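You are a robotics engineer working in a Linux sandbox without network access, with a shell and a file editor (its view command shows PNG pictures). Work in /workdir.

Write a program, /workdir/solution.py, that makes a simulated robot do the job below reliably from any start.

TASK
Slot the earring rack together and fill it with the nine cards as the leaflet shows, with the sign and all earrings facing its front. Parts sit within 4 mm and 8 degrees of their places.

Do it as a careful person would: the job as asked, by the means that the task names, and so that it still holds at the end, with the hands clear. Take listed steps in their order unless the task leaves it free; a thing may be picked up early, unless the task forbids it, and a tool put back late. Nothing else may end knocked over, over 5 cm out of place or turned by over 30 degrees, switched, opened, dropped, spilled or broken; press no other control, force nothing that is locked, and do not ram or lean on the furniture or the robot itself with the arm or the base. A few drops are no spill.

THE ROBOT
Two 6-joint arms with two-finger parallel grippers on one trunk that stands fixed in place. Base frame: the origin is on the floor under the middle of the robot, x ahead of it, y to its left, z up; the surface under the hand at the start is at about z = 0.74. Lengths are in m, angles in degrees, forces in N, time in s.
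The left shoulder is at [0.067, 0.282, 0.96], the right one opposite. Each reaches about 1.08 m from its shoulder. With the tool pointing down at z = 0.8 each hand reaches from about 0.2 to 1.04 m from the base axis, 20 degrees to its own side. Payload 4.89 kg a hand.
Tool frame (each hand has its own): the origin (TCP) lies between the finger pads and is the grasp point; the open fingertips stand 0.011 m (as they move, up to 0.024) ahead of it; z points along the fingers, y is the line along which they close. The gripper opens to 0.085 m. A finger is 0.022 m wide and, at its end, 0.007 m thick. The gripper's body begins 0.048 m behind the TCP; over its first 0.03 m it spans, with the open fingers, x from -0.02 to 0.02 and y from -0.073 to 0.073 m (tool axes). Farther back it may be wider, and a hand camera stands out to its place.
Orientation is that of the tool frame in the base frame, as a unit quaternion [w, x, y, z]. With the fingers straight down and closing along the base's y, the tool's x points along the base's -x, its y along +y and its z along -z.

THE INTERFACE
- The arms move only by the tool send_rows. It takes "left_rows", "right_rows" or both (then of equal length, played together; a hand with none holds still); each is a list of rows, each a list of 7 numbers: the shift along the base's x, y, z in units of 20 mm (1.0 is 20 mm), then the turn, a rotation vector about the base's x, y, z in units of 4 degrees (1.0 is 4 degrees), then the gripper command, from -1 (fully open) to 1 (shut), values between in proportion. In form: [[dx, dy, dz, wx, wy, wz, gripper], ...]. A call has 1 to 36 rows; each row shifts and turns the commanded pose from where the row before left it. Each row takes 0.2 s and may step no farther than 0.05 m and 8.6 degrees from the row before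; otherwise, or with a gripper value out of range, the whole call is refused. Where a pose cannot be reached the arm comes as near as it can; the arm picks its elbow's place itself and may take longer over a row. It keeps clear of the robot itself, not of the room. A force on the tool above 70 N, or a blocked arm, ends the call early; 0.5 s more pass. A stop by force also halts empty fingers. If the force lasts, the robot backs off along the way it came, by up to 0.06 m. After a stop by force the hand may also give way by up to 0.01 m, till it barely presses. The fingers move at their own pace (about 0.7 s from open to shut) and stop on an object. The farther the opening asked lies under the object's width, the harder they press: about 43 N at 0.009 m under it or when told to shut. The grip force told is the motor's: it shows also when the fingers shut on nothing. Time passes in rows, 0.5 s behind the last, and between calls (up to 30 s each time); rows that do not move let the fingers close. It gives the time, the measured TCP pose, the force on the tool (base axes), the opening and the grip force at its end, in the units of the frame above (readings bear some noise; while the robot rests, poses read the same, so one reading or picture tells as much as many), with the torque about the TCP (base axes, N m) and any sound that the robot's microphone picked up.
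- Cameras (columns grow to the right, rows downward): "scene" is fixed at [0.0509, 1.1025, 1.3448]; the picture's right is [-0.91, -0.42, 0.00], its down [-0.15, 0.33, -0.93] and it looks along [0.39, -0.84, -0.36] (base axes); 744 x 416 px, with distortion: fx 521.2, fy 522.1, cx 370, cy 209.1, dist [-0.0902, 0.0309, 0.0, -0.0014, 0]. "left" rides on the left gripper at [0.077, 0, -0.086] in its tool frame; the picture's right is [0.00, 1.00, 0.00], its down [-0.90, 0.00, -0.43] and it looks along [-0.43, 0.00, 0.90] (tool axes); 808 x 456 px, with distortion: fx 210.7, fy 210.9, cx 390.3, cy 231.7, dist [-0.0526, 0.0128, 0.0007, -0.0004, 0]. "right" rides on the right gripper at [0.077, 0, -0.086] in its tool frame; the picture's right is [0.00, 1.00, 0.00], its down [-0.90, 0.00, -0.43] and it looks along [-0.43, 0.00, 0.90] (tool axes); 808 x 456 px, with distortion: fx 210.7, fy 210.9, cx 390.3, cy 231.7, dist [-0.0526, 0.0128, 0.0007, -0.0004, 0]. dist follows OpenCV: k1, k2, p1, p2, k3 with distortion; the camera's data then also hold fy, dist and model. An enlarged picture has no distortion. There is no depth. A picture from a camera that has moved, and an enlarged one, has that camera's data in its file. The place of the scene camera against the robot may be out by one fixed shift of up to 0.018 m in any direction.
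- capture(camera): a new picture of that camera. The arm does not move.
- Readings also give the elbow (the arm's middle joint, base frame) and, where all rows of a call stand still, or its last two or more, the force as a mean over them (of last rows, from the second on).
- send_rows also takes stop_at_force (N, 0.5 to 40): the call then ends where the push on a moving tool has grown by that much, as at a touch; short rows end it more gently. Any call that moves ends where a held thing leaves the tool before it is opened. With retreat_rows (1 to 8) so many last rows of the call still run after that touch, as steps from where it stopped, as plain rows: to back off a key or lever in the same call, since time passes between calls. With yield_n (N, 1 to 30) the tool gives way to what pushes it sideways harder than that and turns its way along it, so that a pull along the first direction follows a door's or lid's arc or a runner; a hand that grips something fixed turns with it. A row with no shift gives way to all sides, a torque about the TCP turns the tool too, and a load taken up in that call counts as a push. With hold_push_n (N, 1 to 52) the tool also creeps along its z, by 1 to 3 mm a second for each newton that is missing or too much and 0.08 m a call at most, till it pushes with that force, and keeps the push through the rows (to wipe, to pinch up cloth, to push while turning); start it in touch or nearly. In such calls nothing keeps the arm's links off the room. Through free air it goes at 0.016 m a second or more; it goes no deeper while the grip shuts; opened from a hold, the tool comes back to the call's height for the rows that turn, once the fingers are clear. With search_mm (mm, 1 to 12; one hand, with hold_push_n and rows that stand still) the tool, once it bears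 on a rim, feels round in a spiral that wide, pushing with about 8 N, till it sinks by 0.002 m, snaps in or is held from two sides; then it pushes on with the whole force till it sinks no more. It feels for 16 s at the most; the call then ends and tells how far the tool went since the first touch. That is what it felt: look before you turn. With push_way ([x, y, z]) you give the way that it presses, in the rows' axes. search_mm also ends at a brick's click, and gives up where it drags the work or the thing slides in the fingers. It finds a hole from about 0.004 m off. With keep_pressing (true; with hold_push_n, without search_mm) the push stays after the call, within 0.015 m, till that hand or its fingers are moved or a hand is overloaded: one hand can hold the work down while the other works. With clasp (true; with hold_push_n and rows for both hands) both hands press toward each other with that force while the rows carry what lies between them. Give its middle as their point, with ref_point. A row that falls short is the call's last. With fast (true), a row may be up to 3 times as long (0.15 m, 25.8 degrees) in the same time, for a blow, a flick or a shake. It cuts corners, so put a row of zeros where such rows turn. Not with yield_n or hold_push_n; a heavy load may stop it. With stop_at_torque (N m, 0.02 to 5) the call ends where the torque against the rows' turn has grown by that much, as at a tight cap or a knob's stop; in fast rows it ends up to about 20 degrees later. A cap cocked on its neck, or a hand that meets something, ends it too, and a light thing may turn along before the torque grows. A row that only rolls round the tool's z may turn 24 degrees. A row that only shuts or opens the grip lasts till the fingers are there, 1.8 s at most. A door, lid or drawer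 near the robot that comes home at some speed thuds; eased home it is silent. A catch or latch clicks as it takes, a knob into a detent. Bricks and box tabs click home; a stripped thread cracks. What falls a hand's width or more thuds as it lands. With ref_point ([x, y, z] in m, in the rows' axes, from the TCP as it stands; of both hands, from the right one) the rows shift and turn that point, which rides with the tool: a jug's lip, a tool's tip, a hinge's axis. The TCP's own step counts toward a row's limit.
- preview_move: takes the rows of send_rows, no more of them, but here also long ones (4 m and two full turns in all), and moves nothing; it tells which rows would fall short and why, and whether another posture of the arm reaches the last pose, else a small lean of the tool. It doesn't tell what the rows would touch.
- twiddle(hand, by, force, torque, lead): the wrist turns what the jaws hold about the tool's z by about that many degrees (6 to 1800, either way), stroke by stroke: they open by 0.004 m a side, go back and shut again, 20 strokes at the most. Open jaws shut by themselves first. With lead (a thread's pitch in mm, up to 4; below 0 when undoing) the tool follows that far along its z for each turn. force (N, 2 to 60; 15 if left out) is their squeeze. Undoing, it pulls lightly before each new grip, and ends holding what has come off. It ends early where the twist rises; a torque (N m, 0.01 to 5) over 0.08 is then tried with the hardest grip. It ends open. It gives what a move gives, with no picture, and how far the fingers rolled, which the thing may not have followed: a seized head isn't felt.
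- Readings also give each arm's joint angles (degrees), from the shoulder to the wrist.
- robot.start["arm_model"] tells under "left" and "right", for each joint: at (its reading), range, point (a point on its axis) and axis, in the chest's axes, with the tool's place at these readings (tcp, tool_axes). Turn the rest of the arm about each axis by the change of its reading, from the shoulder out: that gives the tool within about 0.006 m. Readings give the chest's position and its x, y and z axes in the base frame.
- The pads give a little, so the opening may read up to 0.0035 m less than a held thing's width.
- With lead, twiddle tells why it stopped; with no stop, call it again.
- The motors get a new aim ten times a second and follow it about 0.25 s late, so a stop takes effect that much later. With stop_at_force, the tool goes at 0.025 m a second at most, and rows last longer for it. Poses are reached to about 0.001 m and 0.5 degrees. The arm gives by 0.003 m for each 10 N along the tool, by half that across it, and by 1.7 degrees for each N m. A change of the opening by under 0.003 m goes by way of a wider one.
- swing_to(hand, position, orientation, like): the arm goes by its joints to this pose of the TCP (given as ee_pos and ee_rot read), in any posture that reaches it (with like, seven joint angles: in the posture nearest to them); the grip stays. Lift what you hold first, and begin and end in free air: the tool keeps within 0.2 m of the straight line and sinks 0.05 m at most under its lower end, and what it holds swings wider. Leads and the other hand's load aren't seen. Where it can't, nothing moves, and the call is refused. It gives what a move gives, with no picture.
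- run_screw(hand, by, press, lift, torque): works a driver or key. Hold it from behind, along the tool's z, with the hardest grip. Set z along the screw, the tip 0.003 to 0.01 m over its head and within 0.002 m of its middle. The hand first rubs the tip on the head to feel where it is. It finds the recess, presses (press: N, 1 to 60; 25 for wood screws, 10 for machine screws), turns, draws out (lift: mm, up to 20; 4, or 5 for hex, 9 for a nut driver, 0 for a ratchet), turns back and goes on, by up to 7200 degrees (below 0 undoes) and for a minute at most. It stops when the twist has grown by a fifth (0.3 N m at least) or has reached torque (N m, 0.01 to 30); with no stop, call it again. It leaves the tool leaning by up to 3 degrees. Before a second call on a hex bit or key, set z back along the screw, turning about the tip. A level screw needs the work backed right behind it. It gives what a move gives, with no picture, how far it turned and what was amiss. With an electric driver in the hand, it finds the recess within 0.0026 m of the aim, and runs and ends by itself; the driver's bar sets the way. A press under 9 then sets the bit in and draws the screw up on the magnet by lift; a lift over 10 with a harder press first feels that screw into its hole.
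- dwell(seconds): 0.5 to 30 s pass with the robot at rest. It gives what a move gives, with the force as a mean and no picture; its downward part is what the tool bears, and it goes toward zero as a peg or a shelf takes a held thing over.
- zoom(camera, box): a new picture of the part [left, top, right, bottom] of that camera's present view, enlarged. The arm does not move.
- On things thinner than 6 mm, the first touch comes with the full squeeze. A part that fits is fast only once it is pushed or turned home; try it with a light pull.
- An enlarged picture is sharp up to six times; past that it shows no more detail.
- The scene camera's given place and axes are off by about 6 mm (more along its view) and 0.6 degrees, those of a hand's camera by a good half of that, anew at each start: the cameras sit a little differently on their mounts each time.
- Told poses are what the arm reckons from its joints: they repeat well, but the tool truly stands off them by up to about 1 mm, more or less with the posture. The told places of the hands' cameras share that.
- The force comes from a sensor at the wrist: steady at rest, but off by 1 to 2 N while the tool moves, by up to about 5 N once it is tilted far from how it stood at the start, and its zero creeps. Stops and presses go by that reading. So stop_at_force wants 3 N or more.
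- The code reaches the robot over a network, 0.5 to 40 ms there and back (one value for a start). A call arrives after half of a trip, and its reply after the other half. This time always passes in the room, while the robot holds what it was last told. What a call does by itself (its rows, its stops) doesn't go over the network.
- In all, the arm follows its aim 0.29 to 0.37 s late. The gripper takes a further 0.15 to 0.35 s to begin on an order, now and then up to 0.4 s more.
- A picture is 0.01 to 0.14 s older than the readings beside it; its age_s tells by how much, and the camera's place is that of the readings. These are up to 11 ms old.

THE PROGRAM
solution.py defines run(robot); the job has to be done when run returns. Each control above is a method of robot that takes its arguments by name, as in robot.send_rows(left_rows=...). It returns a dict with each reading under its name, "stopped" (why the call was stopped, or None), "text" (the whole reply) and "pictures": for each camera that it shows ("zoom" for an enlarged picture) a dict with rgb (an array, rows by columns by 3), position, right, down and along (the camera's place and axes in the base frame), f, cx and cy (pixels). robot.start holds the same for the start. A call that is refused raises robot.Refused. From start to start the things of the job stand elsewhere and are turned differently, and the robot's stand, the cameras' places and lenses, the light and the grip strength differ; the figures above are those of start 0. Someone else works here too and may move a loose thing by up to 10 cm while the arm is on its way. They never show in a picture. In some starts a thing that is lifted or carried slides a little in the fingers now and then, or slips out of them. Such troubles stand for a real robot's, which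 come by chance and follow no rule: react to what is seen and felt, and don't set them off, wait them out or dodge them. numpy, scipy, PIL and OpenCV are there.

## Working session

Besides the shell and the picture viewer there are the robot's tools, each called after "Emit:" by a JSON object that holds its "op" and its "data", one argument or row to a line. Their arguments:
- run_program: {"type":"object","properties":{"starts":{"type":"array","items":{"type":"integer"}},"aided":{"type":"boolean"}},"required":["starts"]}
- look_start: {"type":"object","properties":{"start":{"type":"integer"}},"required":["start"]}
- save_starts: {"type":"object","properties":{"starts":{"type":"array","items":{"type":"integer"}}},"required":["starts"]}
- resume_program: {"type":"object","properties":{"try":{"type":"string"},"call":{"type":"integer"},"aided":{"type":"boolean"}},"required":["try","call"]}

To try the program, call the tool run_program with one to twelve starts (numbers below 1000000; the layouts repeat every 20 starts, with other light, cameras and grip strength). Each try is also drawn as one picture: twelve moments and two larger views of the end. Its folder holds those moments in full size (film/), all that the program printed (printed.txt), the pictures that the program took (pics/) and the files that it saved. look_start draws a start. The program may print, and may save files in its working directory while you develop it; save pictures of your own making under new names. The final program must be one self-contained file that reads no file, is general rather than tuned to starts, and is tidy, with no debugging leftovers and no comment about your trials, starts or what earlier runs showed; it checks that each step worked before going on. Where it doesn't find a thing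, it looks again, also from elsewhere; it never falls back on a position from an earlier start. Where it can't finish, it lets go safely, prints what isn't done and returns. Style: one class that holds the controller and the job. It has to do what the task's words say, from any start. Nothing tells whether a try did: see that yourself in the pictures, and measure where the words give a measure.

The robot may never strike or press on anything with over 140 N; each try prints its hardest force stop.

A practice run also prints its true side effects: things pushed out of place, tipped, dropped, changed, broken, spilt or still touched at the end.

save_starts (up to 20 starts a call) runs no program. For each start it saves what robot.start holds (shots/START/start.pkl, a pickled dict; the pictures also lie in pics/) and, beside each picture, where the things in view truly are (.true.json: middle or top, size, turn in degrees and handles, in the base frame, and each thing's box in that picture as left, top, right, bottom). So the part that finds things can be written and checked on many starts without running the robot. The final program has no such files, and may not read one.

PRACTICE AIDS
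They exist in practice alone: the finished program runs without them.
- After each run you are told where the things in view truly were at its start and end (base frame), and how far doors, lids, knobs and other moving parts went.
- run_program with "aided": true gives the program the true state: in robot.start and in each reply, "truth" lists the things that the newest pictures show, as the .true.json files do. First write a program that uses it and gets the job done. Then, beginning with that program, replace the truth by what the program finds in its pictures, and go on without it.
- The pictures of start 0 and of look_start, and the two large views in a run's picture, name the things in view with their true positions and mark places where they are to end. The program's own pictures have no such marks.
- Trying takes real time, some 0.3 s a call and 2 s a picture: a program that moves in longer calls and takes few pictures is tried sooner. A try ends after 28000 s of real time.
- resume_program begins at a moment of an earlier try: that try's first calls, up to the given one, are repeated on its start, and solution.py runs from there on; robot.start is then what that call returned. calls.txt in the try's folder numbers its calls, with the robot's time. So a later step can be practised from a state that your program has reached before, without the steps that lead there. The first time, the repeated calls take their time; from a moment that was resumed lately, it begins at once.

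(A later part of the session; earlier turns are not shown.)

Emit:
{"op": "run_program", "data": {
  "starts": [600,601,602,603,604,605,606,607,608,609,610,611]
}}

```text
start 600: the program ran to its end; ended at 799 s after 335 calls; force stops 0; side effects: none; picture: runs/038_start600/film.png
truly, at the start (base frame, m): rack base middle [0.669, -0.023, 0.749], turned -114.0 degrees; stepped side panel middle [0.8, 0.275, 0.846], turned -100.0 degrees; stepped side panel middle [0.791, 0.221, 0.846], turned -100.0 degrees; slotted rail middle [0.442, -0.158, 0.751], turned 54.0 degrees; black earring card middle [0.562, 0.263, 0.779], turned -93.0 degrees; black earring card middle [0.598, 0.189, 0.779], turned -93.0 degrees; black earring card middle [0.646, 0.331, 0.779], turned -93.0 degrees; slotted rail middle [0.608, -0.337, 0.751], turned -70.0 degrees; white earring card middle [0.566, 0.335, 0.779], turned -93.0 degrees; white earring card middle [0.602, 0.261, 0.779], turned -93.0 degrees; white earring card middle [0.638, 0.187, 0.779], turned -93.0 degrees; slotted rail middle [0.719, -0.344, 0.751], turned -92.0 degrees; brown earring card middle [0.558, 0.191, 0.779], turned -93.0 degrees; brown earring card middle [0.606, 0.333, 0.779], turned -93.0 degrees; brown earring card middle [0.642, 0.259, 0.779], turned -93.0 degrees; green sign middle [0.808, -0.374, 0.769], turned -87.0 degrees
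truly, at the end (base frame, m): rack base middle [0.669, -0.023, 0.749], turned -113.0 degrees; stepped side panel middle [0.703, 0.055, 0.846], turned -113.0 degrees; stepped side panel middle [0.635, -0.101, 0.846], turned -113.0 degrees; slotted rail middle [0.698, -0.036, 0.842], turned -113.0 degrees; black earring card middle [0.621, -0.002, 0.815], turned -113.0 degrees; black earring card middle [0.647, 0.056, 0.815], turned -113.0 degrees; black earring card middle [0.596, -0.061, 0.815], turned -113.0 degrees; slotted rail middle [0.662, -0.02, 0.812], turned 67.0 degrees; white earring card middle [0.633, -0.076, 0.845], turned -113.0 degrees; white earring card middle [0.683, 0.041, 0.845], turned -113.0 degrees; white earring card middle [0.659, -0.019, 0.845], turned -113.0 degrees; slotted rail middle [0.625, -0.004, 0.782], turned 67.0 degrees; brown earring card middle [0.694, -0.035, 0.875], turned -113.0 degrees; brown earring card middle [0.669, -0.093, 0.875], turned -113.0 degrees; brown earring card middle [0.721, 0.024, 0.875], turned -114.0 degrees; green sign middle [0.724, -0.047, 0.941], turned -113.0 degrees
The rack is put together and holds all nine cards.

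start 601: the program ran to its end; ended at 335 s after 131 calls; force stops 0; side effects: none; picture: runs/038_start601/film.png
truly, at the start (base frame, m): rack base middle [0.606, -0.118, 0.749], turned 179.0 degrees; stepped side panel middle [0.951, 0.159, 0.846], turned -125.0 degrees; stepped side panel middle [0.919, 0.115, 0.846], turned -125.0 degrees; slotted rail middle [0.55, -0.426, 0.751], turned -77.0 degrees; black earring card middle [0.644, 0.143, 0.779], turned -108.0 degrees; black earring card middle [0.659, 0.062, 0.779], turned -108.0 degrees; black earring card middle [0.742, 0.187, 0.779], turned -108.0 degrees; slotted rail middle [0.649, -0.39, 0.751], turned -90.0 degrees; white earring card middle [0.666, 0.212, 0.779], turned -108.0 degrees; white earring card middle [0.682, 0.131, 0.779], turned -108.0 degrees; white earring card middle [0.697, 0.05, 0.779], turned -108.0 degrees; slotted rail middle [0.727, -0.44, 0.751], turned -90.0 degrees; brown earring card middle [0.621, 0.075, 0.779], turned -108.0 degrees; brown earring card middle [0.704, 0.199, 0.779], turned -108.0 degrees; brown earring card middle [0.72, 0.118, 0.779], turned -108.0 degrees; green sign middle [0.804, -0.346, 0.769], turned -90.0 degrees
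truly, at the end (base frame, m): rack base middle [0.606, -0.118, 0.749], turned 179.0 degrees; stepped side panel middle [0.521, -0.118, 0.846], turned 179.0 degrees; stepped side panel middle [0.691, -0.119, 0.846], turned 180.0 degrees; slotted rail middle [0.607, -0.071, 0.782], turned 180.0 degrees; black earring card middle [0.644, 0.143, 0.779], turned -108.0 degrees; black earring card middle [0.659, 0.062, 0.779], turned -108.0 degrees; black earring card middle [0.742, 0.187, 0.779], turned -108.0 degrees; slotted rail middle [0.606, -0.111, 0.812], turned 180.0 degrees; white earring card middle [0.666, 0.212, 0.779], turned -108.0 degrees; white earring card middle [0.682, 0.131, 0.779], turned -108.0 degrees; white earring card middle [0.697, 0.05, 0.779], turned -108.0 degrees; slotted rail middle [0.677, -0.372, 0.752], turned -92.0 degrees; brown earring card middle [0.621, 0.075, 0.779], turned -108.0 degrees; brown earring card middle [0.704, 0.199, 0.779], turned -108.0 degrees; brown earring card middle [0.72, 0.118, 0.779], turned -108.0 degrees; green sign middle [0.804, -0.346, 0.769], turned -90.0 degrees
Not finished: cannot unpack non-iterable NoneType object. Not in place: rail, black card, white card, brown card, sign.

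start 602: the program ran to its end; ended at 1392 s after 491 calls; force stops 0; side effects: none; picture: runs/038_start602/film.png
truly, at the start (base frame, m): rack base middle [0.607, -0.076, 0.749], turned 93.0 degrees; stepped side panel middle [0.847, 0.22, 0.846], turned -109.0 degrees; stepped side panel middle [0.829, 0.169, 0.846], turned -109.0 degrees; slotted rail middle [0.475, -0.304, 0.751], turned -13.0 degrees; black earring card middle [0.511, 0.189, 0.779], turned -91.0 degrees; black earring card middle [0.55, 0.117, 0.779], turned -91.0 degrees; black earring card middle [0.592, 0.26, 0.779], turned -91.0 degrees; slotted rail middle [0.63, -0.399, 0.751], turned -85.0 degrees; white earring card middle [0.512, 0.261, 0.779], turned -91.0 degrees; white earring card middle [0.551, 0.189, 0.779], turned -91.0 degrees; white earring card middle [0.59, 0.116, 0.779], turned -91.0 degrees; slotted rail middle [0.689, -0.48, 0.751], turned -91.0 degrees; brown earring card middle [0.51, 0.117, 0.779], turned -91.0 degrees; brown earring card middle [0.552, 0.261, 0.779], turned -91.0 degrees; brown earring card middle [0.591, 0.188, 0.779], turned -91.0 degrees; green sign middle [0.814, -0.414, 0.769], turned -89.0 degrees
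truly, at the end (base frame, m): rack base middle [0.606, -0.076, 0.749], turned 93.0 degrees; stepped side panel middle [0.601, 0.008, 0.846], turned 93.0 degrees; stepped side panel middle [0.61, -0.161, 0.846], turned 93.0 degrees; slotted rail middle [0.614, -0.076, 0.812], turned -87.0 degrees; black earring card middle [0.655, -0.011, 0.815], turned 93.0 degrees; black earring card middle [0.661, -0.138, 0.815], turned 93.0 degrees; black earring card middle [0.657, -0.074, 0.815], turned 93.0 degrees; slotted rail middle [0.574, -0.078, 0.842], turned -87.0 degrees; white earring card middle [0.621, -0.141, 0.845], turned 93.0 degrees; white earring card middle [0.618, -0.076, 0.845], turned 93.0 degrees; white earring card middle [0.614, -0.013, 0.845], turned 93.0 degrees; slotted rail middle [0.654, -0.074, 0.782], turned -87.0 degrees; brown earring card middle [0.574, -0.014, 0.875], turned 93.0 degrees; brown earring card middle [0.581, -0.142, 0.875], turned 93.0 degrees; brown earring card middle [0.577, -0.078, 0.875], turned 93.0 degrees; green sign middle [0.546, -0.079, 0.941], turned 93.0 degrees
The rack is put together and holds all nine cards.

start 603: the program ran to its end; ended at 860 s after 341 calls; force stops 0; side effects: none; picture: runs/038_start603/film.png
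truly, at the start (base frame, m): rack base middle [0.649, -0.04, 0.749], turned 102.0 degrees; stepped side panel middle [0.745, 0.233, 0.846], turned -87.0 degrees; stepped side panel middle [0.748, 0.179, 0.846], turned -87.0 degrees; slotted rail middle [0.345, -0.136, 0.751], turned -64.0 degrees; black earring card middle [0.397, 0.128, 0.779], turned -72.0 degrees; black earring card middle [0.457, 0.072, 0.779], turned -72.0 degrees; black earring card middle [0.45, 0.221, 0.779], turned -72.0 degrees; slotted rail middle [0.516, -0.36, 0.751], turned -95.0 degrees; white earring card middle [0.374, 0.196, 0.779], turned -72.0 degrees; white earring card middle [0.435, 0.14, 0.779], turned -72.0 degrees; white earring card middle [0.495, 0.085, 0.779], turned -72.0 degrees; slotted rail middle [0.605, -0.3, 0.751], turned -101.0 degrees; brown earring card middle [0.419, 0.059, 0.779], turned -72.0 degrees; brown earring card middle [0.412, 0.209, 0.779], turned -72.0 degrees; brown earring card middle [0.473, 0.153, 0.779], turned -72.0 degrees; green sign middle [0.699, -0.375, 0.769], turned -79.0 degrees
truly, at the end (base frame, m): rack base middle [0.649, -0.04, 0.749], turned 102.0 degrees; stepped side panel middle [0.632, 0.043, 0.846], turned 102.0 degrees; stepped side panel middle [0.666, -0.123, 0.846], turned 102.0 degrees; slotted rail middle [0.657, -0.038, 0.812], turned -78.0 degrees; black earring card middle [0.7, -0.029, 0.815], turned 102.0 degrees; black earring card middle [0.687, 0.033, 0.815], turned 102.0 degrees; black earring card middle [0.713, -0.091, 0.815], turned 102.0 degrees; slotted rail middle [0.618, -0.046, 0.842], turned -78.0 degrees; white earring card middle [0.674, -0.101, 0.845], turned 102.0 degrees; white earring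 card middle [0.648, 0.025, 0.845], turned 102.0 degrees; white earring card middle [0.661, -0.037, 0.845], turned 102.0 degrees; slotted rail middle [0.696, -0.03, 0.782], turned -78.0 degrees; brown earring card middle [0.608, 0.017, 0.875], turned 102.0 degrees; brown earring card middle [0.634, -0.108, 0.875], turned 101.0 degrees; brown earring card middle [0.621, -0.045, 0.875], turned 102.0 degrees; green sign middle [0.59, -0.052, 0.941], turned 102.0 degrees
The rack is put together and holds all nine cards.

start 604: the program ran to its end; ended at 1146 s after 431 calls; force stops 0; side effects: none; picture: runs/038_start604/film.png
truly, at the start (base frame, m): rack base middle [0.618, -0.118, 0.749], turned 12.0 degrees; stepped side panel middle [0.831, 0.117, 0.846], turned -97.0 degrees; stepped side panel middle [0.824, 0.063, 0.846], turned -97.0 degrees; slotted rail middle [0.47, -0.489, 0.751], turned -51.0 degrees; black earring card middle [0.463, 0.164, 0.779], turned -119.0 degrees; black earring card middle [0.463, 0.081, 0.779], turned -119.0 degrees; black earring card middle [0.568, 0.188, 0.779], turned -119.0 degrees; slotted rail middle [0.398, -0.229, 0.751], turned -120.0 degrees; white earring card middle [0.498, 0.227, 0.779], turned -119.0 degrees; white earring card middle [0.498, 0.144, 0.779], turned -119.0 degrees; white earring card middle [0.498, 0.062, 0.779], turned -119.0 degrees; slotted rail middle [0.585, -0.386, 0.751], turned -90.0 degrees; brown earring card middle [0.428, 0.101, 0.779], turned -119.0 degrees; brown earring card middle [0.533, 0.207, 0.779], turned -119.0 degrees; brown earring card middle [0.533, 0.125, 0.779], turned -119.0 degrees; green sign middle [0.7, -0.387, 0.769], turned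 -80.0 degrees
truly, at the end (base frame, m): rack base middle [0.618, -0.118, 0.749], turned 12.0 degrees; stepped side panel middle [0.702, -0.1, 0.846], turned 12.0 degrees; stepped side panel middle [0.536, -0.137, 0.846], turned 12.0 degrees; slotted rail middle [0.621, -0.126, 0.812], turned 12.0 degrees; black earring card middle [0.692, -0.154, 0.815], turned 12.0 degrees; black earring card middle [0.568, -0.183, 0.815], turned 12.0 degrees; black earring card middle [0.63, -0.169, 0.815], turned 12.0 degrees; slotted rail middle [0.629, -0.165, 0.782], turned -168.0 degrees; white earring card middle [0.559, -0.142, 0.845], turned 13.0 degrees; white earring card middle [0.684, -0.116, 0.845], turned 12.0 degrees; white earring card middle [0.622, -0.13, 0.845], turned 12.0 degrees; slotted rail middle [0.612, -0.087, 0.842], turned -168.0 degrees; brown earring card middle [0.613, -0.09, 0.875], turned 12.0 degrees; brown earring card middle [0.55, -0.104, 0.875], turned 12.0 degrees; brown earring card middle [0.676, -0.077, 0.875], turned 12.0 degrees; green sign middle [0.606, -0.06, 0.941], turned 12.0 degrees
The rack is put together and holds all nine cards.

start 605: the program ran to its end; ended at 714 s after 302 calls; force stops 0; side effects: none; picture: runs/038_start605/film.png
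truly, at the start (base frame, m): rack base middle [0.483, 0.022, 0.749], turned -39.0 degrees; stepped side panel middle [0.847, 0.195, 0.846], turned -113.0 degrees; stepped side panel middle [0.826, 0.145, 0.846], turned -113.0 degrees; slotted rail middle [0.435, -0.278, 0.751], turned -73.0 degrees; black earring card middle [0.491, 0.287, 0.779], turned -71.0 degrees; black earring card middle [0.552, 0.232, 0.779], turned -71.0 degrees; black earring card middle [0.543, 0.382, 0.779], turned -71.0 degrees; slotted rail middle [0.551, -0.277, 0.751], turned -106.0 degrees; white earring card middle [0.468, 0.355, 0.779], turned -71.0 degrees; white earring card middle [0.529, 0.3, 0.779], turned -71.0 degrees; white earring card middle [0.59, 0.245, 0.779], turned -71.0 degrees; slotted rail middle [0.622, -0.272, 0.751], turned -90.0 degrees; brown earring card middle [0.515, 0.219, 0.779], turned -71.0 degrees; brown earring card middle [0.506, 0.369, 0.779], turned -71.0 degrees; brown earring card middle [0.567, 0.314, 0.779], turned -71.0 degrees; green sign middle [0.698, -0.214, 0.769], turned -81.0 degrees
truly, at the end (base frame, m): rack base middle [0.484, 0.023, 0.749], turned -39.0 degrees; stepped side panel middle [0.417, 0.076, 0.846], turned -39.0 degrees; stepped side panel middle [0.55, -0.031, 0.846], turned -39.0 degrees; slotted rail middle [0.479, 0.016, 0.812], turned 141.0 degrees; black earring card middle [0.451, -0.017, 0.815], turned -39.0 degrees; black earring card middle [0.401, 0.023, 0.815], turned -39.0 degrees; black earring card middle [0.502, -0.058, 0.815], turned -39.0 degrees; slotted rail middle [0.454, -0.015, 0.782], turned 141.0 degrees; white earring card middle [0.526, -0.027, 0.845], turned -39.0 degrees; white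 earring card middle [0.427, 0.054, 0.845], turned -39.0 degrees; white earring card middle [0.477, 0.014, 0.845], turned -39.0 degrees; slotted rail middle [0.504, 0.047, 0.842], turned 141.0 degrees; brown earring card middle [0.501, 0.045, 0.875], turned -39.0 degrees; brown earring card middle [0.551, 0.005, 0.875], turned -39.0 degrees; brown earring card middle [0.452, 0.084, 0.875], turned -39.0 degrees; green sign middle [0.521, 0.069, 0.941], turned -39.0 degrees
The rack is put together and holds all nine cards.

start 606: the program ran to its end; ended at 1496 s after 529 calls; force stops 0; side effects: none; picture: runs/038_start606/film.png
truly, at the start (base frame, m): rack base middle [0.575, 0.014, 0.749], turned 52.0 degrees; stepped side panel middle [0.791, 0.259, 0.846], turned -84.0 degrees; stepped side panel middle [0.797, 0.205, 0.846], turned -84.0 degrees; slotted rail middle [0.516, -0.295, 0.751], turned 107.0 degrees; black earring card middle [0.507, 0.303, 0.779], turned -110.0 degrees; black earring card middle [0.519, 0.222, 0.779], turned -110.0 degrees; black earring card middle [0.607, 0.343, 0.779], turned -110.0 degrees; slotted rail middle [0.627, -0.272, 0.751], turned -93.0 degrees; white earring card middle [0.531, 0.371, 0.779], turned -110.0 degrees; white earring card middle [0.544, 0.29, 0.779], turned -110.0 degrees; white earring card middle [0.557, 0.208, 0.779], turned -110.0 degrees; slotted rail middle [0.695, -0.274, 0.751], turned -94.0 degrees; brown earring card middle [0.482, 0.236, 0.779], turned -110.0 degrees; brown earring card middle [0.569, 0.357, 0.779], turned -110.0 degrees; brown earring card middle [0.582, 0.276, 0.779], turned -110.0 degrees; green sign middle [0.777, -0.145, 0.769], turned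 -91.0 degrees
truly, at the end (base frame, m): rack base middle [0.575, 0.014, 0.749], turned 52.0 degrees; stepped side panel middle [0.627, 0.081, 0.846], turned 52.0 degrees; stepped side panel middle [0.523, -0.054, 0.846], turned 53.0 degrees; slotted rail middle [0.613, -0.015, 0.782], turned 52.0 degrees; black earring card middle [0.616, -0.018, 0.815], turned 52.0 degrees; black earring card middle [0.655, 0.032, 0.815], turned 52.0 degrees; black earring card middle [0.576, -0.068, 0.815], turned 52.0 degrees; slotted rail middle [0.55, 0.033, 0.842], turned -128.0 degrees; white earring card middle [0.546, -0.045, 0.845], turned 52.0 degrees; white earring card middle [0.624, 0.057, 0.845], turned 52.0 degrees; white earring card middle [0.584, 0.007, 0.845], turned 52.0 degrees; slotted rail middle [0.582, 0.009, 0.812], turned -128.0 degrees; brown earring card middle [0.553, 0.031, 0.875], turned 52.0 degrees; brown earring card middle [0.513, -0.02, 0.875], turned 52.0 degrees; brown earring card middle [0.591, 0.081, 0.875], turned 52.0 degrees; green sign middle [0.528, 0.05, 0.941], turned 52.0 degrees
The rack is put together and holds all nine cards.

start 607: the program ran to its end; ended at 303 s after 118 calls; force stops 0; side effects: rack cheek0 on the floor; picture: runs/038_start607/film.png
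truly, at the start (base frame, m): rack base middle [0.731, -0.059, 0.749], turned 10.0 degrees; stepped side panel middle [0.969, 0.136, 0.846], turned -53.0 degrees; stepped side panel middle [1.002, 0.093, 0.846], turned -53.0 degrees; slotted rail middle [0.649, -0.462, 0.751], turned 84.0 degrees; black earring card middle [0.596, 0.227, 0.779], turned -117.0 degrees; black earring card middle [0.599, 0.144, 0.779], turned -117.0 degrees; black earring card middle [0.7, 0.254, 0.779], turned -117.0 degrees; slotted rail middle [0.787, -0.314, 0.751], turned -86.0 degrees; white earring card middle [0.629, 0.291, 0.779], turned -117.0 degrees; white earring card middle [0.632, 0.208, 0.779], turned -117.0 degrees; white earring card middle [0.635, 0.126, 0.779], turned -117.0 degrees; slotted rail middle [0.509, -0.265, 0.751], turned 83.0 degrees; brown earring card middle [0.563, 0.163, 0.779], turned -117.0 degrees; brown earring card middle [0.665, 0.272, 0.779], turned -117.0 degrees; brown earring card middle [0.667, 0.19, 0.779], turned -117.0 degrees; green sign middle [0.86, -0.409, 0.769], turned -88.0 degrees
truly, at the end (base frame, m): rack base middle [0.731, -0.059, 0.749], turned 10.0 degrees; stepped side panel middle [0.447, 0.149, 0.004], turned -42.0 degrees; stepped side panel middle [0.647, -0.073, 0.846], turned 10.0 degrees; slotted rail middle [0.649, -0.462, 0.751], turned 84.0 degrees; black earring card middle [0.596, 0.227, 0.779], turned -117.0 degrees; black earring card middle [0.599, 0.144, 0.779], turned -117.0 degrees; black earring card middle [0.7, 0.254, 0.779], turned -117.0 degrees; slotted rail middle [0.787, -0.314, 0.751], turned -86.0 degrees; white earring card middle [0.629, 0.291, 0.779], turned -117.0 degrees; white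 earring card middle [0.632, 0.208, 0.779], turned -117.0 degrees; white earring card middle [0.635, 0.126, 0.779], turned -117.0 degrees; slotted rail middle [0.509, -0.265, 0.751], turned 83.0 degrees; brown earring card middle [0.563, 0.163, 0.779], turned -117.0 degrees; brown earring card middle [0.665, 0.272, 0.779], turned -117.0 degrees; brown earring card middle [0.667, 0.19, 0.779], turned -117.0 degrees; green sign middle [0.86, -0.409, 0.769], turned -88.0 degrees
Not finished: the panel was not made out in the fingers. Not in place: panel, rail, black card, white card, brown card, sign.

start 608: the program ran to its end; ended at 1764 s after 610 calls; force stops 0; side effects: none; picture: runs/038_start608/film.png
truly, at the start (base frame, m): rack base middle [0.662, -0.071, 0.749], turned 102.0 degrees; stepped side panel middle [0.908, 0.114, 0.846], turned -56.0 degrees; stepped side panel middle [0.937, 0.069, 0.846], turned -56.0 degrees; slotted rail middle [0.615, -0.352, 0.751], turned -70.0 degrees; black earring card middle [0.592, 0.233, 0.779], turned -114.0 degrees; black earring card middle [0.6, 0.151, 0.779], turned -114.0 degrees; black earring card middle [0.695, 0.266, 0.779], turned -114.0 degrees; slotted rail middle [0.47, -0.258, 0.751], turned 67.0 degrees; white earring card middle [0.621, 0.299, 0.779], turned -114.0 degrees; white earring card middle [0.629, 0.217, 0.779], turned -114.0 degrees; white earring card middle [0.636, 0.135, 0.779], turned -114.0 degrees; slotted rail middle [0.718, -0.367, 0.751], turned -84.0 degrees; brown earring card middle [0.563, 0.167, 0.779], turned -114.0 degrees; brown earring card middle [0.658, 0.282, 0.779], turned -114.0 degrees; brown earring card middle [0.665, 0.2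, 0.779], turned -114.0 degrees; green sign middle [0.798, -0.404, 0.769], turned -84.0 degrees
truly, at the end (base frame, m): rack base middle [0.663, -0.072, 0.749], turned 103.0 degrees; stepped side panel middle [0.645, 0.011, 0.846], turned 103.0 degrees; stepped side panel middle [0.682, -0.155, 0.846], turned 103.0 degrees; slotted rail middle [0.632, -0.078, 0.842], turned -78.0 degrees; black earring card middle [0.699, 0.002, 0.815], turned 102.0 degrees; black earring card middle [0.728, -0.123, 0.815], turned 102.0 degrees; black earring card middle [0.714, -0.06, 0.815], turned 102.0 degrees; slotted rail middle [0.671, -0.07, 0.812], turned 102.0 degrees; white earring card middle [0.688, -0.131, 0.845], turned 102.0 degrees; white earring card middle [0.674, -0.07, 0.845], turned 102.0 degrees; white earring card middle [0.661, -0.007, 0.845], turned 102.0 degrees; slotted rail middle [0.71, -0.061, 0.782], turned -78.0 degrees; brown earring card middle [0.635, -0.078, 0.875], turned 102.0 degrees; brown earring card middle [0.649, -0.141, 0.875], turned 103.0 degrees; brown earring card middle [0.621, -0.015, 0.875], turned 103.0 degrees; green sign middle [0.605, -0.084, 0.941], turned 103.0 degrees
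The rack is put together and holds all nine cards.

start 609: the program ran to its end; ended at 1667 s after 582 calls; force stops 0; side effects: none; picture: runs/038_start609/film.png
truly, at the start (base frame, m): rack base middle [0.484, -0.057, 0.749], turned 98.0 degrees; stepped side panel middle [0.872, 0.286, 0.846], turned -83.0 degrees; stepped side panel middle [0.878, 0.232, 0.846], turned -83.0 degrees; slotted rail middle [0.467, -0.312, 0.751], turned -109.0 degrees; black earring card middle [0.661, 0.288, 0.779], turned -82.0 degrees; black earring card middle [0.71, 0.222, 0.779], turned -82.0 degrees; black earring card middle [0.731, 0.37, 0.779], turned -82.0 degrees; slotted rail middle [0.662, -0.227, 0.751], turned -82.0 degrees; white earring card middle [0.651, 0.36, 0.779], turned -82.0 degrees; white earring card middle [0.701, 0.294, 0.779], turned -82.0 degrees; white earring card middle [0.75, 0.228, 0.779], turned -82.0 degrees; slotted rail middle [0.719, -0.221, 0.751], turned -92.0 degrees; brown earring card middle [0.671, 0.217, 0.779], turned -82.0 degrees; brown earring card middle [0.691, 0.365, 0.779], turned -82.0 degrees; brown earring card middle [0.74, 0.299, 0.779], turned -82.0 degrees; green sign middle [0.819, -0.238, 0.769], turned -91.0 degrees
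truly, at the end (base frame, m): rack base middle [0.484, -0.057, 0.749], turned 98.0 degrees; stepped side panel middle [0.472, 0.027, 0.846], turned 98.0 degrees; stepped side panel middle [0.496, -0.142, 0.846], turned 98.0 degrees; slotted rail middle [0.532, -0.051, 0.782], turned -82.0 degrees; black earring card middle [0.526, 0.013, 0.815], turned 98.0 degrees; black earring card middle [0.544, -0.114, 0.815], turned 98.0 degrees; black earring card middle [0.536, -0.051, 0.815], turned 98.0 degrees; slotted rail middle [0.492, -0.056, 0.812], turned -82.0 degrees; white earring card middle [0.505, -0.119, 0.845], turned 98.0 degrees; white earring card middle [0.487, 0.007, 0.845], turned 98.0 degrees; white earring card middle [0.496, -0.055, 0.845], turned 98.0 degrees; slotted rail middle [0.452, -0.062, 0.842], turned -82.0 degrees; brown earring card middle [0.446, 0.002, 0.875], turned 99.0 degrees; brown earring card middle [0.465, -0.125, 0.875], turned 98.0 degrees; brown earring card middle [0.455, -0.062, 0.875], turned 98.0 degrees; green sign middle [0.424, -0.066, 0.941], turned 98.0 degrees
The rack is put together and holds all nine cards.

start 610: the program ran to its end; ended at 1167 s after 424 calls; force stops 0; side effects: none; picture: runs/038_start610/film.png
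truly, at the start (base frame, m): rack base middle [0.412, -0.017, 0.749], turned -79.0 degrees; stepped side panel middle [0.718, 0.344, 0.846], turned -122.0 degrees; stepped side panel middle [0.69, 0.298, 0.846], turned -122.0 degrees; slotted rail middle [0.453, -0.342, 0.751], turned -78.0 degrees; black earring card middle [0.462, 0.331, 0.779], turned -104.0 degrees; black earring card middle [0.484, 0.252, 0.779], turned -104.0 degrees; black earring card middle [0.557, 0.382, 0.779], turned -104.0 degrees; slotted rail middle [0.59, -0.31, 0.751], turned -84.0 degrees; white earring card middle [0.479, 0.401, 0.779], turned -104.0 degrees; white earring card middle [0.501, 0.322, 0.779], turned -104.0 degrees; white earring card middle [0.523, 0.243, 0.779], turned -104.0 degrees; slotted rail middle [0.723, 0.047, 0.751], turned 76.0 degrees; brown earring card middle [0.445, 0.261, 0.779], turned -104.0 degrees; brown earring card middle [0.518, 0.392, 0.779], turned -104.0 degrees; brown earring card middle [0.54, 0.312, 0.779], turned -104.0 degrees; green sign middle [0.681, -0.285, 0.769], turned -77.0 degrees
truly, at the end (base frame, m): rack base middle [0.412, -0.017, 0.749], turned -79.0 degrees; stepped side panel middle [0.396, 0.066, 0.846], turned -79.0 degrees; stepped side panel middle [0.428, -0.101, 0.846], turned -79.0 degrees; slotted rail middle [0.365, -0.027, 0.782], turned 101.0 degrees; black earring card middle [0.362, -0.027, 0.815], turned -79.0 degrees; black earring card middle [0.349, 0.036, 0.815], turned -79.0 degrees; black earring card middle [0.373, -0.09, 0.815], turned -79.0 degrees; slotted rail middle [0.404, -0.019, 0.812], turned 101.0 degrees; white earring card middle [0.413, -0.082, 0.845], turned -79.0 degrees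; white earring card middle [0.388, 0.043, 0.845], turned -79.0 degrees; white earring card middle [0.401, -0.019, 0.845], turned -79.0 degrees; slotted rail middle [0.443, -0.011, 0.842], turned 101.0 degrees; brown earring card middle [0.439, -0.012, 0.875], turned -79.0 degrees; brown earring card middle [0.452, -0.074, 0.875], turned -79.0 degrees; brown earring card middle [0.427, 0.051, 0.875], turned -79.0 degrees; green sign middle [0.471, -0.006, 0.941], turned -79.0 degrees
The rack is put together and holds all nine cards.

start 611: the program ran to its end; ended at 875 s after 364 calls; force stops 0; side effects: none; picture: runs/038_start611/film.png
truly, at the start (base frame, m): rack base middle [0.567, -0.029, 0.749], turned 23.0 degrees; stepped side panel middle [0.735, 0.307, 0.846], turned -87.0 degrees; stepped side panel middle [0.738, 0.253, 0.846], turned -87.0 degrees; slotted rail middle [0.367, -0.328, 0.751], turned -51.0 degrees; black earring card middle [0.383, 0.229, 0.779], turned -87.0 degrees; black earring card middle [0.426, 0.159, 0.779], turned -87.0 degrees; black earring card middle [0.459, 0.305, 0.779], turned -87.0 degrees; slotted rail middle [0.509, -0.316, 0.751], turned -73.0 degrees; white earring card middle [0.379, 0.301, 0.779], turned -87.0 degrees; white earring card middle [0.423, 0.231, 0.779], turned -87.0 degrees; white earring card middle [0.466, 0.161, 0.779], turned -87.0 degrees; slotted rail middle [0.594, -0.285, 0.751], turned -83.0 degrees; brown earring card middle [0.386, 0.157, 0.779], turned -87.0 degrees; brown earring card middle [0.419, 0.303, 0.779], turned -87.0 degrees; brown earring card middle [0.463, 0.233, 0.779], turned -87.0 degrees; green sign middle [0.698, -0.335, 0.769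], turned -80.0 degrees
truly, at the end (base frame, m): rack base middle [0.568, -0.03, 0.749], turned 23.0 degrees; stepped side panel middle [0.646, 0.003, 0.846], turned 23.0 degrees; stepped side panel middle [0.49, -0.063, 0.846], turned 23.0 degrees; slotted rail middle [0.571, -0.038, 0.812], turned -157.0 degrees; black earring card middle [0.588, -0.078, 0.815], turned 23.0 degrees; black earring card middle [0.646, -0.053, 0.815], turned 23.0 degrees; black earring card middle [0.529, -0.102, 0.815], turned 23.0 degrees; slotted rail middle [0.587, -0.075, 0.782], turned -157.0 degrees; white earring card middle [0.514, -0.066, 0.845], turned 23.0 degrees; white earring card middle [0.632, -0.015, 0.845], turned 23.0 degrees; white earring card middle [0.572, -0.041, 0.845], turned 23.0 degrees; slotted rail middle [0.555, -0.001, 0.842], turned -157.0 degrees; brown earring card middle [0.557, -0.003, 0.875], turned 24.0 degrees; brown earring card middle [0.497, -0.029, 0.875], turned 23.0 degrees; brown earring card middle [0.616, 0.021, 0.875], turned 23.0 degrees; green sign middle [0.544, 0.025, 0.941], turned 23.0 degrees
The rack is put together and holds all nine cards.
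```

```bash
cd /workdir && sed -n 1280,1600p solution.py
```

```text
    # ------------------------------------------------------------------ taking a part

    @staticmethod
    def backed(pose, length):
        """A tool pose drawn back and up in the plane between its fingers."""
        return shift(*(length * unit([0, 0, 1] - pose[2, 1] * pose[:3, 1]))) @ pose

    def fits_hand(self, hand, pose, opening, rise, scenery, margin=2.5):
        """Whether the hand has room at this pose, and on the way up from it."""
        poses = [self.backed(pose, length) for length in np.linspace(0, rise, 5)]
        return all(self.reaches(hand, pose) for pose in poses) and self.room(hand, poses, hand_shape(opening), scenery) > margin

    def strain(self, hand, pose):
        """How unhandy a pose is: far on the other arm's side, at a stretch, or with the wrist wound up."""
        span = self.posture(hand, pose[:3, 3], pose[:3, 2]).span
        return max(-SIDE[hand] * pose[1, 3], 0) / 40 + max(span - 770, 0) / 12 + max(abs(self.roll(hand, pose)) - 140, 0) / 10

    def distrust(self, hand, grasp):
        """A cost for what has already gone wrong with this hand and this grasp."""
        return sum(3 + 12 * (tried is grasp) for side, tried in self.failed if side == hand)

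    def can_take(self, hand, part, grasp, margin=2.5):
        """Whether a hand can get to a part, and round it alone, with its fingertips just clear of what the part rests on."""
        pose, lift, scenery = stance(part.pose) @ grasp.pose, KINDS[part.kind].lift, self.scenery(part)
        return (self.fits_hand(hand, shift(z=2.5) @ pose, grasp.opening, lift, scenery, margin)
                and gap(joined([(hand_shape(grasp.width), shift(z=2.5) @ pose)]), scenery) > 0
                and self.accessible(hand, self.backed(pose, lift), hand_shape(grasp.opening)))

    def fits_seat(self, hand, part, grip, width, seat):
        """Whether a hand that holds a part at this pose has room to put it into this seat from above."""
        return grip[2, 2] < -0.5 and abs(grip[2, 1]) < 0.1 and self.fits_hand(
            hand, self.site.pose @ seat @ grip, width + RELEASE, KINDS[part.kind].depth + HOVER, self.scenery(part))

    def can_deliver(self, hand, part, grip, width, seat, start):
        """Whether a hand that holds a part at this pose can bring it from start to its seat, and get away."""
        scenery = self.scenery(part)
        hover = shift(z=KINDS[part.kind].depth + HOVER) @ self.site.pose @ seat @ grip
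        laden = joined([(hand_shape(width), shift()), (part.model, inv(grip))])
        filled = joined([(scenery, shift()), (part.model, self.site.pose @ seat)])
        return (self.fits_seat(hand, part, grip, width, seat) and self.route(hand, start, hover, laden, scenery)
                and self.route(hand, hover, self.parking(hand), hand_shape(width + RELEASE), filled))

    def plan(self, parts, seats):
        """The handiest way for one hand to bring one of these parts to one of these seats: hand, part and grasp."""
        kind = KINDS[parts[0].kind]
        options = []
        for hand, part, grasp, seat in itertools.product(SIDE, parts, kind.grasps, seats):
            strains = (self.strain(hand, shift(z=kind.lift) @ pose @ grasp.pose)
                       for pose in (stance(part.pose), self.site.pose @ seat))
            options.append((grasp.cost + sum(strains) + self.distrust(hand, grasp), hand, part, grasp, seat))
        for _, hand, part, grasp, seat in sorted(options, key=lambda option: option[0]):
            lifted = shift(z=kind.lift) @ stance(part.pose) @ grasp.pose
            if (lifted[2, 2] < -0.5 and gap(joined([(hand_shape(50), grasp.pose)]), part.model) > 3
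                    and self.fits_seat(hand, part, grasp.pose, grasp.width, seat) and self.can_take(hand, part, grasp)
                    and self.can_deliver(hand, part, grasp.pose, grasp.width, seat, lifted)):
                return hand, part, grasp
        return None

    def plan_pinch(self, part):
        """The handiest way to get hold of a part in any way at all: hand, part and grasp."""
        options = []
        for hand, grasp in itertools.product(SIDE, KINDS[part.kind].pinches):
            pose = part.pose @ grasp.pose
            if pose[2, 2] < -0.55 and self.distrust(hand, grasp) < 6:
                options.append((grasp.cost + 10 * pose[2, 2] + self.strain(hand, pose) + self.distrust(hand, grasp), hand, grasp))
        options.sort(key=lambda option: option[0])
        return next(((hand, part, grasp) for margin in (2.5, 1) for _, hand, grasp in options
                     if self.can_take(hand, part, grasp, margin)), None)

    def grip(self, hand, part, grasp):
        """Shuts the fingers on a part, and takes it for the hand's load if they hold it and nothing more."""
        self.set_jaws(hand, grasp.shut)
        if not self.holds(hand, grasp, 0.9):
            self.set_jaws(hand, grasp.opening)
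            return False
        slip = to_six(inv(self.tool(hand)) @ stance(part.pose) @ grasp.pose) * [1, 0, 1, 0, 1, 0]
        part.grasp, part.held, part.host = grasp, to_pose(slip) @ inv(grasp.pose), None
        self.load[hand], self.load[OTHER[hand]] = part, None
        return True

    def pick(self, hand, part, grasp):
        """Looks at a part from close by, takes hold of it and lifts it clear."""
        lift, holder = KINDS[part.kind].lift, part.host or part
        self.jaws[hand] = grasp.opening
        if not self.make_way(hand, self.backed(stance(part.pose) @ grasp.pose, lift)):
            self.failed.append((hand, grasp))
            raise Setback("the %s hand has no free way" % hand)
        view = self.picture(hand, carry(holder.pose, corners(self.group_model(holder))))
        former, untouched = holder.pose, holder.origin is None
        seen = self.refit([view], holder, (3, 3, 0.7, 0.1, 0.1, 1.5), (5, 5, 0, 0, 0, 2), reach=100 * untouched)
        if untouched and (not seen or np.linalg.norm((holder.pose - former)[:3, 3]) > 12):
            self.shift_group(holder, former)
            self.find_again(hand, holder)
            raise Setback("the %s was not where it had been" % part.name)
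        part.origin = part.origin or (holder, inv(holder.pose) @ part.pose)
        aim = self.corrected(hand, stance(part.pose) @ grasp.pose)
        arrived = self.move(hand, self.backed(aim, lift - 6), aim, speed=7, rest=1, stop_at_force=7)
        arrived = arrived or np.linalg.norm((self.tool(hand) - aim)[:3, 3]) < 2.5
        if arrived and self.grip(hand, part, grasp):
            ways = [shift(z=lift) @ self.aim[hand], self.backed(self.aim[hand], lift)]
            rooms = [self.room(hand, self.between(hand, self.aim[hand], way, 8)[2:], self.outline(hand), self.scenery())
                     for way in ways]
            if self.move(hand, ways[int(np.argmax(rooms))], speed=12, rest=0, stop_at_force=14):
                return
            self.let_go(hand, self.tool(hand) @ part.held)
        else:
            self.go(hand, self.backed(aim, lift), speed=15)
        self.failed.append((hand, grasp))
        part.host, part.astray = None, True
        raise Setback("the %s could not be taken" % part.name)

    def let_go(self, hand, pose):
        """Opens the fingers round the held part, which now rests at this pose, and draws them up."""
        part, self.load[hand] = self.load[hand], None
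        part.pose = pose
        self.set_jaws(hand, part.grasp.width + RELEASE)
        self.go(hand, self.backed(self.aim[hand], KINDS[part.kind].depth + HOVER), speed=15)

    # ------------------------------------------------------------------ parts that lie where no hand gets hold of them

    @staticmethod
    def tipped(card, side, angle):
        """The pose of a card that lay face down, tipped over its earring towards one side, then over its edge."""
        over_earring, over_edge = shift(16 * side, -5.1), shift(22.5 * side, -0.7)
        return (card @ over_earring @ turn(z=-side * min(angle, SEESAW)) @ inv(over_earring)
                @ over_edge @ turn(z=-side * max(angle - SEESAW, 0)) @ inv(over_edge))

    def plan_tipping(self, card):
        """For a card that lies face down: the hand that presses one edge down, its poses, and the other's grasp."""
        scenery, shut, options = self.scenery(card), hand_shape(0), []
        for hand, side in itertools.product(SIDE, (1, -1)):
            other, pinchers = OTHER[hand], []
            for grasp in KINDS["card"].edge_pinches:
                goal = self.tipped(card.pose, side, RAISED) @ grasp.pose
                way = [goal, goal @ shift(z=-40), goal @ shift(z=-STAND_OFF), self.withdrawn(goal)]
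                if (grasp.pose[0, 2] * side > 0 and self.distrust(other, grasp) < 15
                        and self.room(other, way, hand_shape(grasp.opening), scenery) > 2.5):
                    pinchers.append((grasp, self.swept(other, way, hand_shape(grasp.opening))))
            stages = [self.tipped(card.pose, side, angle) for angle in np.linspace(0, SEESAW, 4)]
            for presser in PRESSERS if pinchers else ():
                tool = turn(z=heading(card.pose) + 90 - 90 * side) @ presser
                corner = min(FINGERTIPS, key=lambda point: carry(tool, point) @ stages[-1][:3, 1])
                presses = [shift(*carry(stage, [19.3 * side, 0.7, 32])) @ tool @ shift(*-corner) for stage in stages]
                way = [presses[0], shift(z=30) @ presses[0], self.withdrawn(presses[-1])]
                if self.room(hand, way, shut, scenery) > 2.5:
                    space = self.swept(hand, way, shut)
                    options += [(clearance + self.lot.uniform(0, 10) - self.strain(hand, presses[0]),
                                 SimpleNamespace(hand=hand, side=side, presses=presses, grasp=grasp))
                                for grasp, pincher in pinchers if (clearance := min(gap(space, pincher), 10)) > 4]
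        return max(options, key=lambda option: option[0])[1] if options else None

    @staticmethod
    def withdrawn(pose):
        return shift(z=30) @ pose @ shift(z=-45)

    def tip_up(self, card, tipping):
        """Presses a face-down card's edge to the table with one hand and takes the rising edge with the other."""
        hand, other, side, grasp, lying = tipping.hand, OTHER[tipping.hand], tipping.side, tipping.grasp, card.pose
        self.jaws[hand], self.jaws[other] = 0, grasp.opening
        self.failed.append((other, grasp))
        self.travel(other, self.tipped(lying, side, RAISED) @ grasp.pose @ shift(z=-STAND_OFF))
        if not self.pass_by(hand, shift(z=30) @ tipping.presses[0]):
            raise Setback("the %s hand has no free way" % hand)
        points = carry(lying, middle(CARD) + grid(*[(-40, 40)] * 3))
        self.refit([self.picture(hand, points)], card, (2, 2, 0.01, 0.01, 0.01, 1), (4, 4, 0, 0, 0, 2))
        presses = [self.corrected(hand, card.pose @ inv(lying) @ press) for press in tipping.presses]
        card.pose, card.astray, edge = self.tipped(card.pose, side, SEESAW), True, shift(22.5 * side, -0.7, 32)
        self.go(hand, shift(z=4) @ presses[0], speed=8)
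        self.move(hand, *presses, shift(z=-5) @ presses[-1], speed=1.2, stop_at_force=3.5)
        fit = self.fit_warily([self.picture(other, points), self.picture(hand, points)], CARD, card.pose, (2, 2, 2, 2, 2, 5),
                              (None, (5, 5, 0, 0, 0, 12)), self.obstacles(card), card.pose @ edge)
        if fit.match > 0.5 and abs(fit.moved[5]) < 7:
            card.pose = fit.pose @ edge @ turn(z=-side * (RAISED - SEESAW) - fit.moved[5]) @ inv(edge)
            goal = self.corrected(other, card.pose @ grasp.pose)
            self.go(other, goal @ shift(z=-35), speed=15)
            card.astray = not (self.move(other, goal, speed=6, stop_at_force=5) and self.grip(other, card, grasp))
        for arm in (hand, other):
            self.go(arm, self.withdrawn(self.aim[arm]), speed=15)
        if card.astray:
            raise Setback("the %s could not be taken by its raised edge" % card.name)
        self.failed.pop()

    def openness(self, part, places):
        """How far these places on the table lie from all other things, as far as both hands work well there."""
        outlines = along_edges(joined(self.obstacles(part)), 1500)[0][:, :2]
        distances = np.linalg.norm(places[:, None, :2] - outlines, axis=2).min(axis=1)
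        stretch = np.max([np.linalg.norm((places - shoulder)[:, :2], axis=1) for shoulder in SHOULDER.values()], axis=0)
        return np.minimum(distances, 130) - 0.6 * np.maximum(stretch - 660, 0) - 5 * np.maximum(400 - places[:, 0], 0)

    def pushes(self, part):
        """Free, straight pushes towards open table and away from where a part has lain, the best first: start and step."""
        centre, others = carry(part.pose, middle(part.model)), [joined([other]) for other in self.obstacles(part)]
        points, options = carry(part.pose, corners(part.model)) - centre, []
        lying = joined([(part.model, shift(z=3) @ part.pose)])
        heights = [TABLE + height for height in SKIMS] + [centre[2] + rise for rise in (0, 12) if centre[2] > TABLE + 22]
        for bearing, length in itertools.product(range(0, 360, 15), (25, 55, 90, 130)):
            way = turn(z=bearing)[:3, 0]
            moved = joined([(lying, shift(*(share * length * way))) for share in np.linspace(0.2, 1, 7)])
            if any(gap(moved, other) < min(gap(lying, other), 3) - 1.5 for other in others):
                continue
            merit = (self.openness(part, centre + length * way[None])[0] - 0.1 * length + self.lot.uniform(0, 20)
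                     - sum(0.4 * max(120 - np.linalg.norm(centre + length * way - place), 0) for place in part.trail))
            for (cost, pusher), height in itertools.product(PUSHERS, heights):
                for nearer, aside in ((0, 0), *self.lot.uniform((-6, -22), (14, 22), (2, 2))):
                    behind = shift((points @ way).min() - 15 + nearer, aside)
                    start = shift(*centre[:2], height) @ turn(z=bearing) @ behind @ pusher
                    options.append((cost + (height - TABLE) / 2 + 2 * abs(aside) - merit, start, (length + 8) * way))
        return [option[1:] for option in sorted(options, key=lambda option: option[0])]

    def plan_push(self, part):
        """The best push that a hand has room for: the hand, where it starts, and its step."""
        scenery, lying, shut = self.scenery(part), joined([(part.model, part.pose)]), hand_shape(0)
        for start, step in self.pushes(part):
            if gap(joined([(shut, shift(z=1.5) @ start)]), scenery) < 2.5:
                continue
            path = [shift(*(share * step + [0, 0, 1.5])) @ start for share in np.linspace(0, 1, 9)]
            descent = [shift(z=height) @ path[0] for height in (45, 30, 15, 0)]
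            coming, pushing = (gap(joined([(shut, pose) for pose in poses]), lying) for poses in (descent, path))
            if coming < 1.5 or pushing > -1:
                continue
            for hand in sorted(SIDE, key=lambda hand: self.strain(hand, start)):
                if (self.room(hand, path + [shift(z=45) @ pose for pose in path], shut, scenery) > 2.5
                        and self.accessible(hand, descent[0], shut)):
                    return hand, start, step
        raise Setback("no hand gets at the %s" % part.name)

    def nudge(self, part):
        """Pushes a part towards free table with the shut fingertips."""
        hand, start, step = self.plan_push(part)
        self.jaws[hand], self.failed = 0, []
        part.trail.append(carry(part.pose, middle(part.model)))
        self.travel(hand, shift(z=46.5) @ start)
        start, part.astray = self.corrected(hand, start), True
        self.move(hand, start, speed=7, rest=0, stop_at_force=4)
        if self.tool(hand)[2, 3] < start[2, 3] + 3:
            down = self.aim[hand]
            self.move(hand, shift(*step) @ down, speed=8, rest=0, stop_at_force=5)
            part.pose = shift(*(self.aim[hand] - down)[:3, 3]) @ part.pose
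        self.go(hand, shift(*(-3 * unit(step) + [0, 0, 45])) @ self.aim[hand], speed=15)

    # ------------------------------------------------------------------ from one hand to the other

    def meet(self, hand, stations, opening, stand_off):
        """Brings the idle hand before one of these poses in the frame of the other's load; tells which, if any."""
        part, other, count = self.load[hand], OTHER[hand], 30000
        tools = np.tile(np.eye(4), (count, 1, 1))
        tools[:, :3, :3] = Rotation.from_quat(self.lot.normal(size=(count, 4))).as_matrix()
        tools[:, :3, 3] = self.lot.uniform((400, -250, 860), (720, 250, 1100), (count, 3))
        chosen = self.lot.integers(len(stations), size=count)
        seconds = tools @ part.held @ np.array([pose for _, pose in stations])[chosen]
        costs = (np.array([cost for cost, _ in stations])[chosen] / 2 + tools[:, 2, 3] / 100
                 + 3 * (np.linalg.norm(tools[:, :2, 3] - self.base.pose[:2, 3], axis=1) < 170))
        for side, poses in ((hand, tools), (other, seconds)):
            costs += 8 * (1 + poses[:, 2, 2]) ** 2 + 3 * SIDE[side] * poses[:, 1, 2] - poses[:, 0, 2]
        scenery, self.jaws[other] = self.scenery(), opening

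        def roomy(k):
            ways = {side: [poses[k], poses[k] @ shift(z=-stand_off)] for side, poses in ((hand, tools), (other, seconds))}
            return (all(self.reaches(side, pose) for side in SIDE for pose in ways[side])
                    and all(self.room(side, ways[side], self.outline(side), scenery) > 25 for side in SIDE)
                    and all(self.room(side, ways[side], shape([], []), self.swept(rest, ways[rest], self.outline(rest))) > 25
                            for side, rest in OTHER.items()))

        order = sorted(np.argsort(costs)[:1500],
                       key=lambda k: costs[k] + self.strain(hand, tools[k]) + self.strain(other, seconds[k]))
        for k in itertools.islice(filter(roomy, order), 4):
            if self.make_way(hand, tools[k]) and self.pass_by(other, seconds[k] @ shift(z=-stand_off)):
                return chosen[k]
        return None

    def examine(self, hand):
        """Shows the held part to the other hand's camera, to see how it sits in the fingers and which way round."""
        part, other = self.load[hand], OTHER[hand]
        pivot, size = shift(*middle(part.model)), np.linalg.norm(extent(part.model))
        centre = (part.held @ pivot)[:3, 3]
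        sights = [(abs(slant) / 15, inv(part.held) @ shift(*centre) @ turn(x=-90 * side + slant))
                  for side in (1, -1) if side * part.held[1, 1] < 0.5 for slant in (-25, 0, 25)]
        stations = [(cost, frame @ self.looking(np.zeros(3), yaw, -19, 210 + size)) for cost, frame in sights
                    if abs(frame[1, 2]) >= KINDS[part.kind].glance for yaw in range(0, 360, 30)]
        if self.meet(hand, stations, self.jaws[other], 0) is None:
            raise Setback("the %s could not be shown to the other hand" % part.name)
        tool = self.tool(hand)
        views = [self.picture(side, carry(tool, centre + grid(*[(-size, size)] * 3))) for side in (other, hand)]
        fit = self.fit_warily(views, part.model, tool @ part.held, (4, 1, 5, 1.5, 6, 1.5),
                              (None, (5, 0, 8, 0, 8, 0), (12, 0, 18, 0, 25, 0)), self.obstacles(), tool @ shift(z=18), size)
        fit = self.best_turn(views, part, fit.pose, fit.pose, 0.03)
        if fit.match < 0.5:
            raise Setback("the %s was not made out in the fingers" % part.name)
        part.held = inv(tool) @ fit.pose
        part.sure = self.facing(views, part, fit.pose) > 0.3
        if not part.sure:
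            raise Setback("the front of the %s was not seen" % part.name)

    def hand_over(self, hand, seats):
        """Passes the held part to the other hand, if possible in a grasp that can put it into one of these seats."""
        part, other = self.load[hand], OTHER[hand]
        kind, giver = KINDS[part.kind], joined([(hand_shape(part.grasp.width + RELEASE), inv(part.held))])
        free = [grasp for grasp in kind.grasps + kind.pinches if not grasp.shut
                and gap(joined([(hand_shape(grasp.opening), grasp.pose @ shift(z=-length)) for length in (0, 30)]), giver) > 2]
        handy = [grasp for grasp in kind.grasps if any(grasp is some for some in free)
                 and any(self.fits_seat(other, part, grasp.pose, grasp.width, seat) for seat in seats)]
        for options in filter(None, (handy, free)):
            stations = [(grasp.cost + self.distrust(other, grasp), grasp.pose) for grasp in options]
            k = self.meet(hand, stations, options[0].opening, STAND_OFF)
            if k is not None:
                break
        else:
            raise Setback("the %s cannot be passed to the other hand" % part.name)
        grasp, tool = options[k], self.tool(hand)
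        self.jaws[other] = grasp.opening
        self.go(other, tool @ part.held @ grasp.pose @ shift(z=-45), speed=20)
        view = self.picture(other, carry(tool @ part.held, corners(part.model)), 14)
        fit = self.fit_warily([view], part.model, tool @ part.held, (1, 2, 1, 1, 0.5, 1), (None, (3, 5, 0, 0, 0, 3)),
                              self.obstacles(), tool @ part.held @ grasp.pose @ shift(z=18))
        part.sure = fit.match > 0.5
        part.pose = fit.pose if part.sure else tool @ part.held
        goal, width = self.corrected(other, stance(part.pose) @ grasp.pose), part.grasp.width
        if not (self.move(other, goal @ shift(z=-35), goal, speed=7, stop_at_force=5) and self.grip(other, part, grasp)):
            self.failed.append((other, grasp))
            part.sure = False
```

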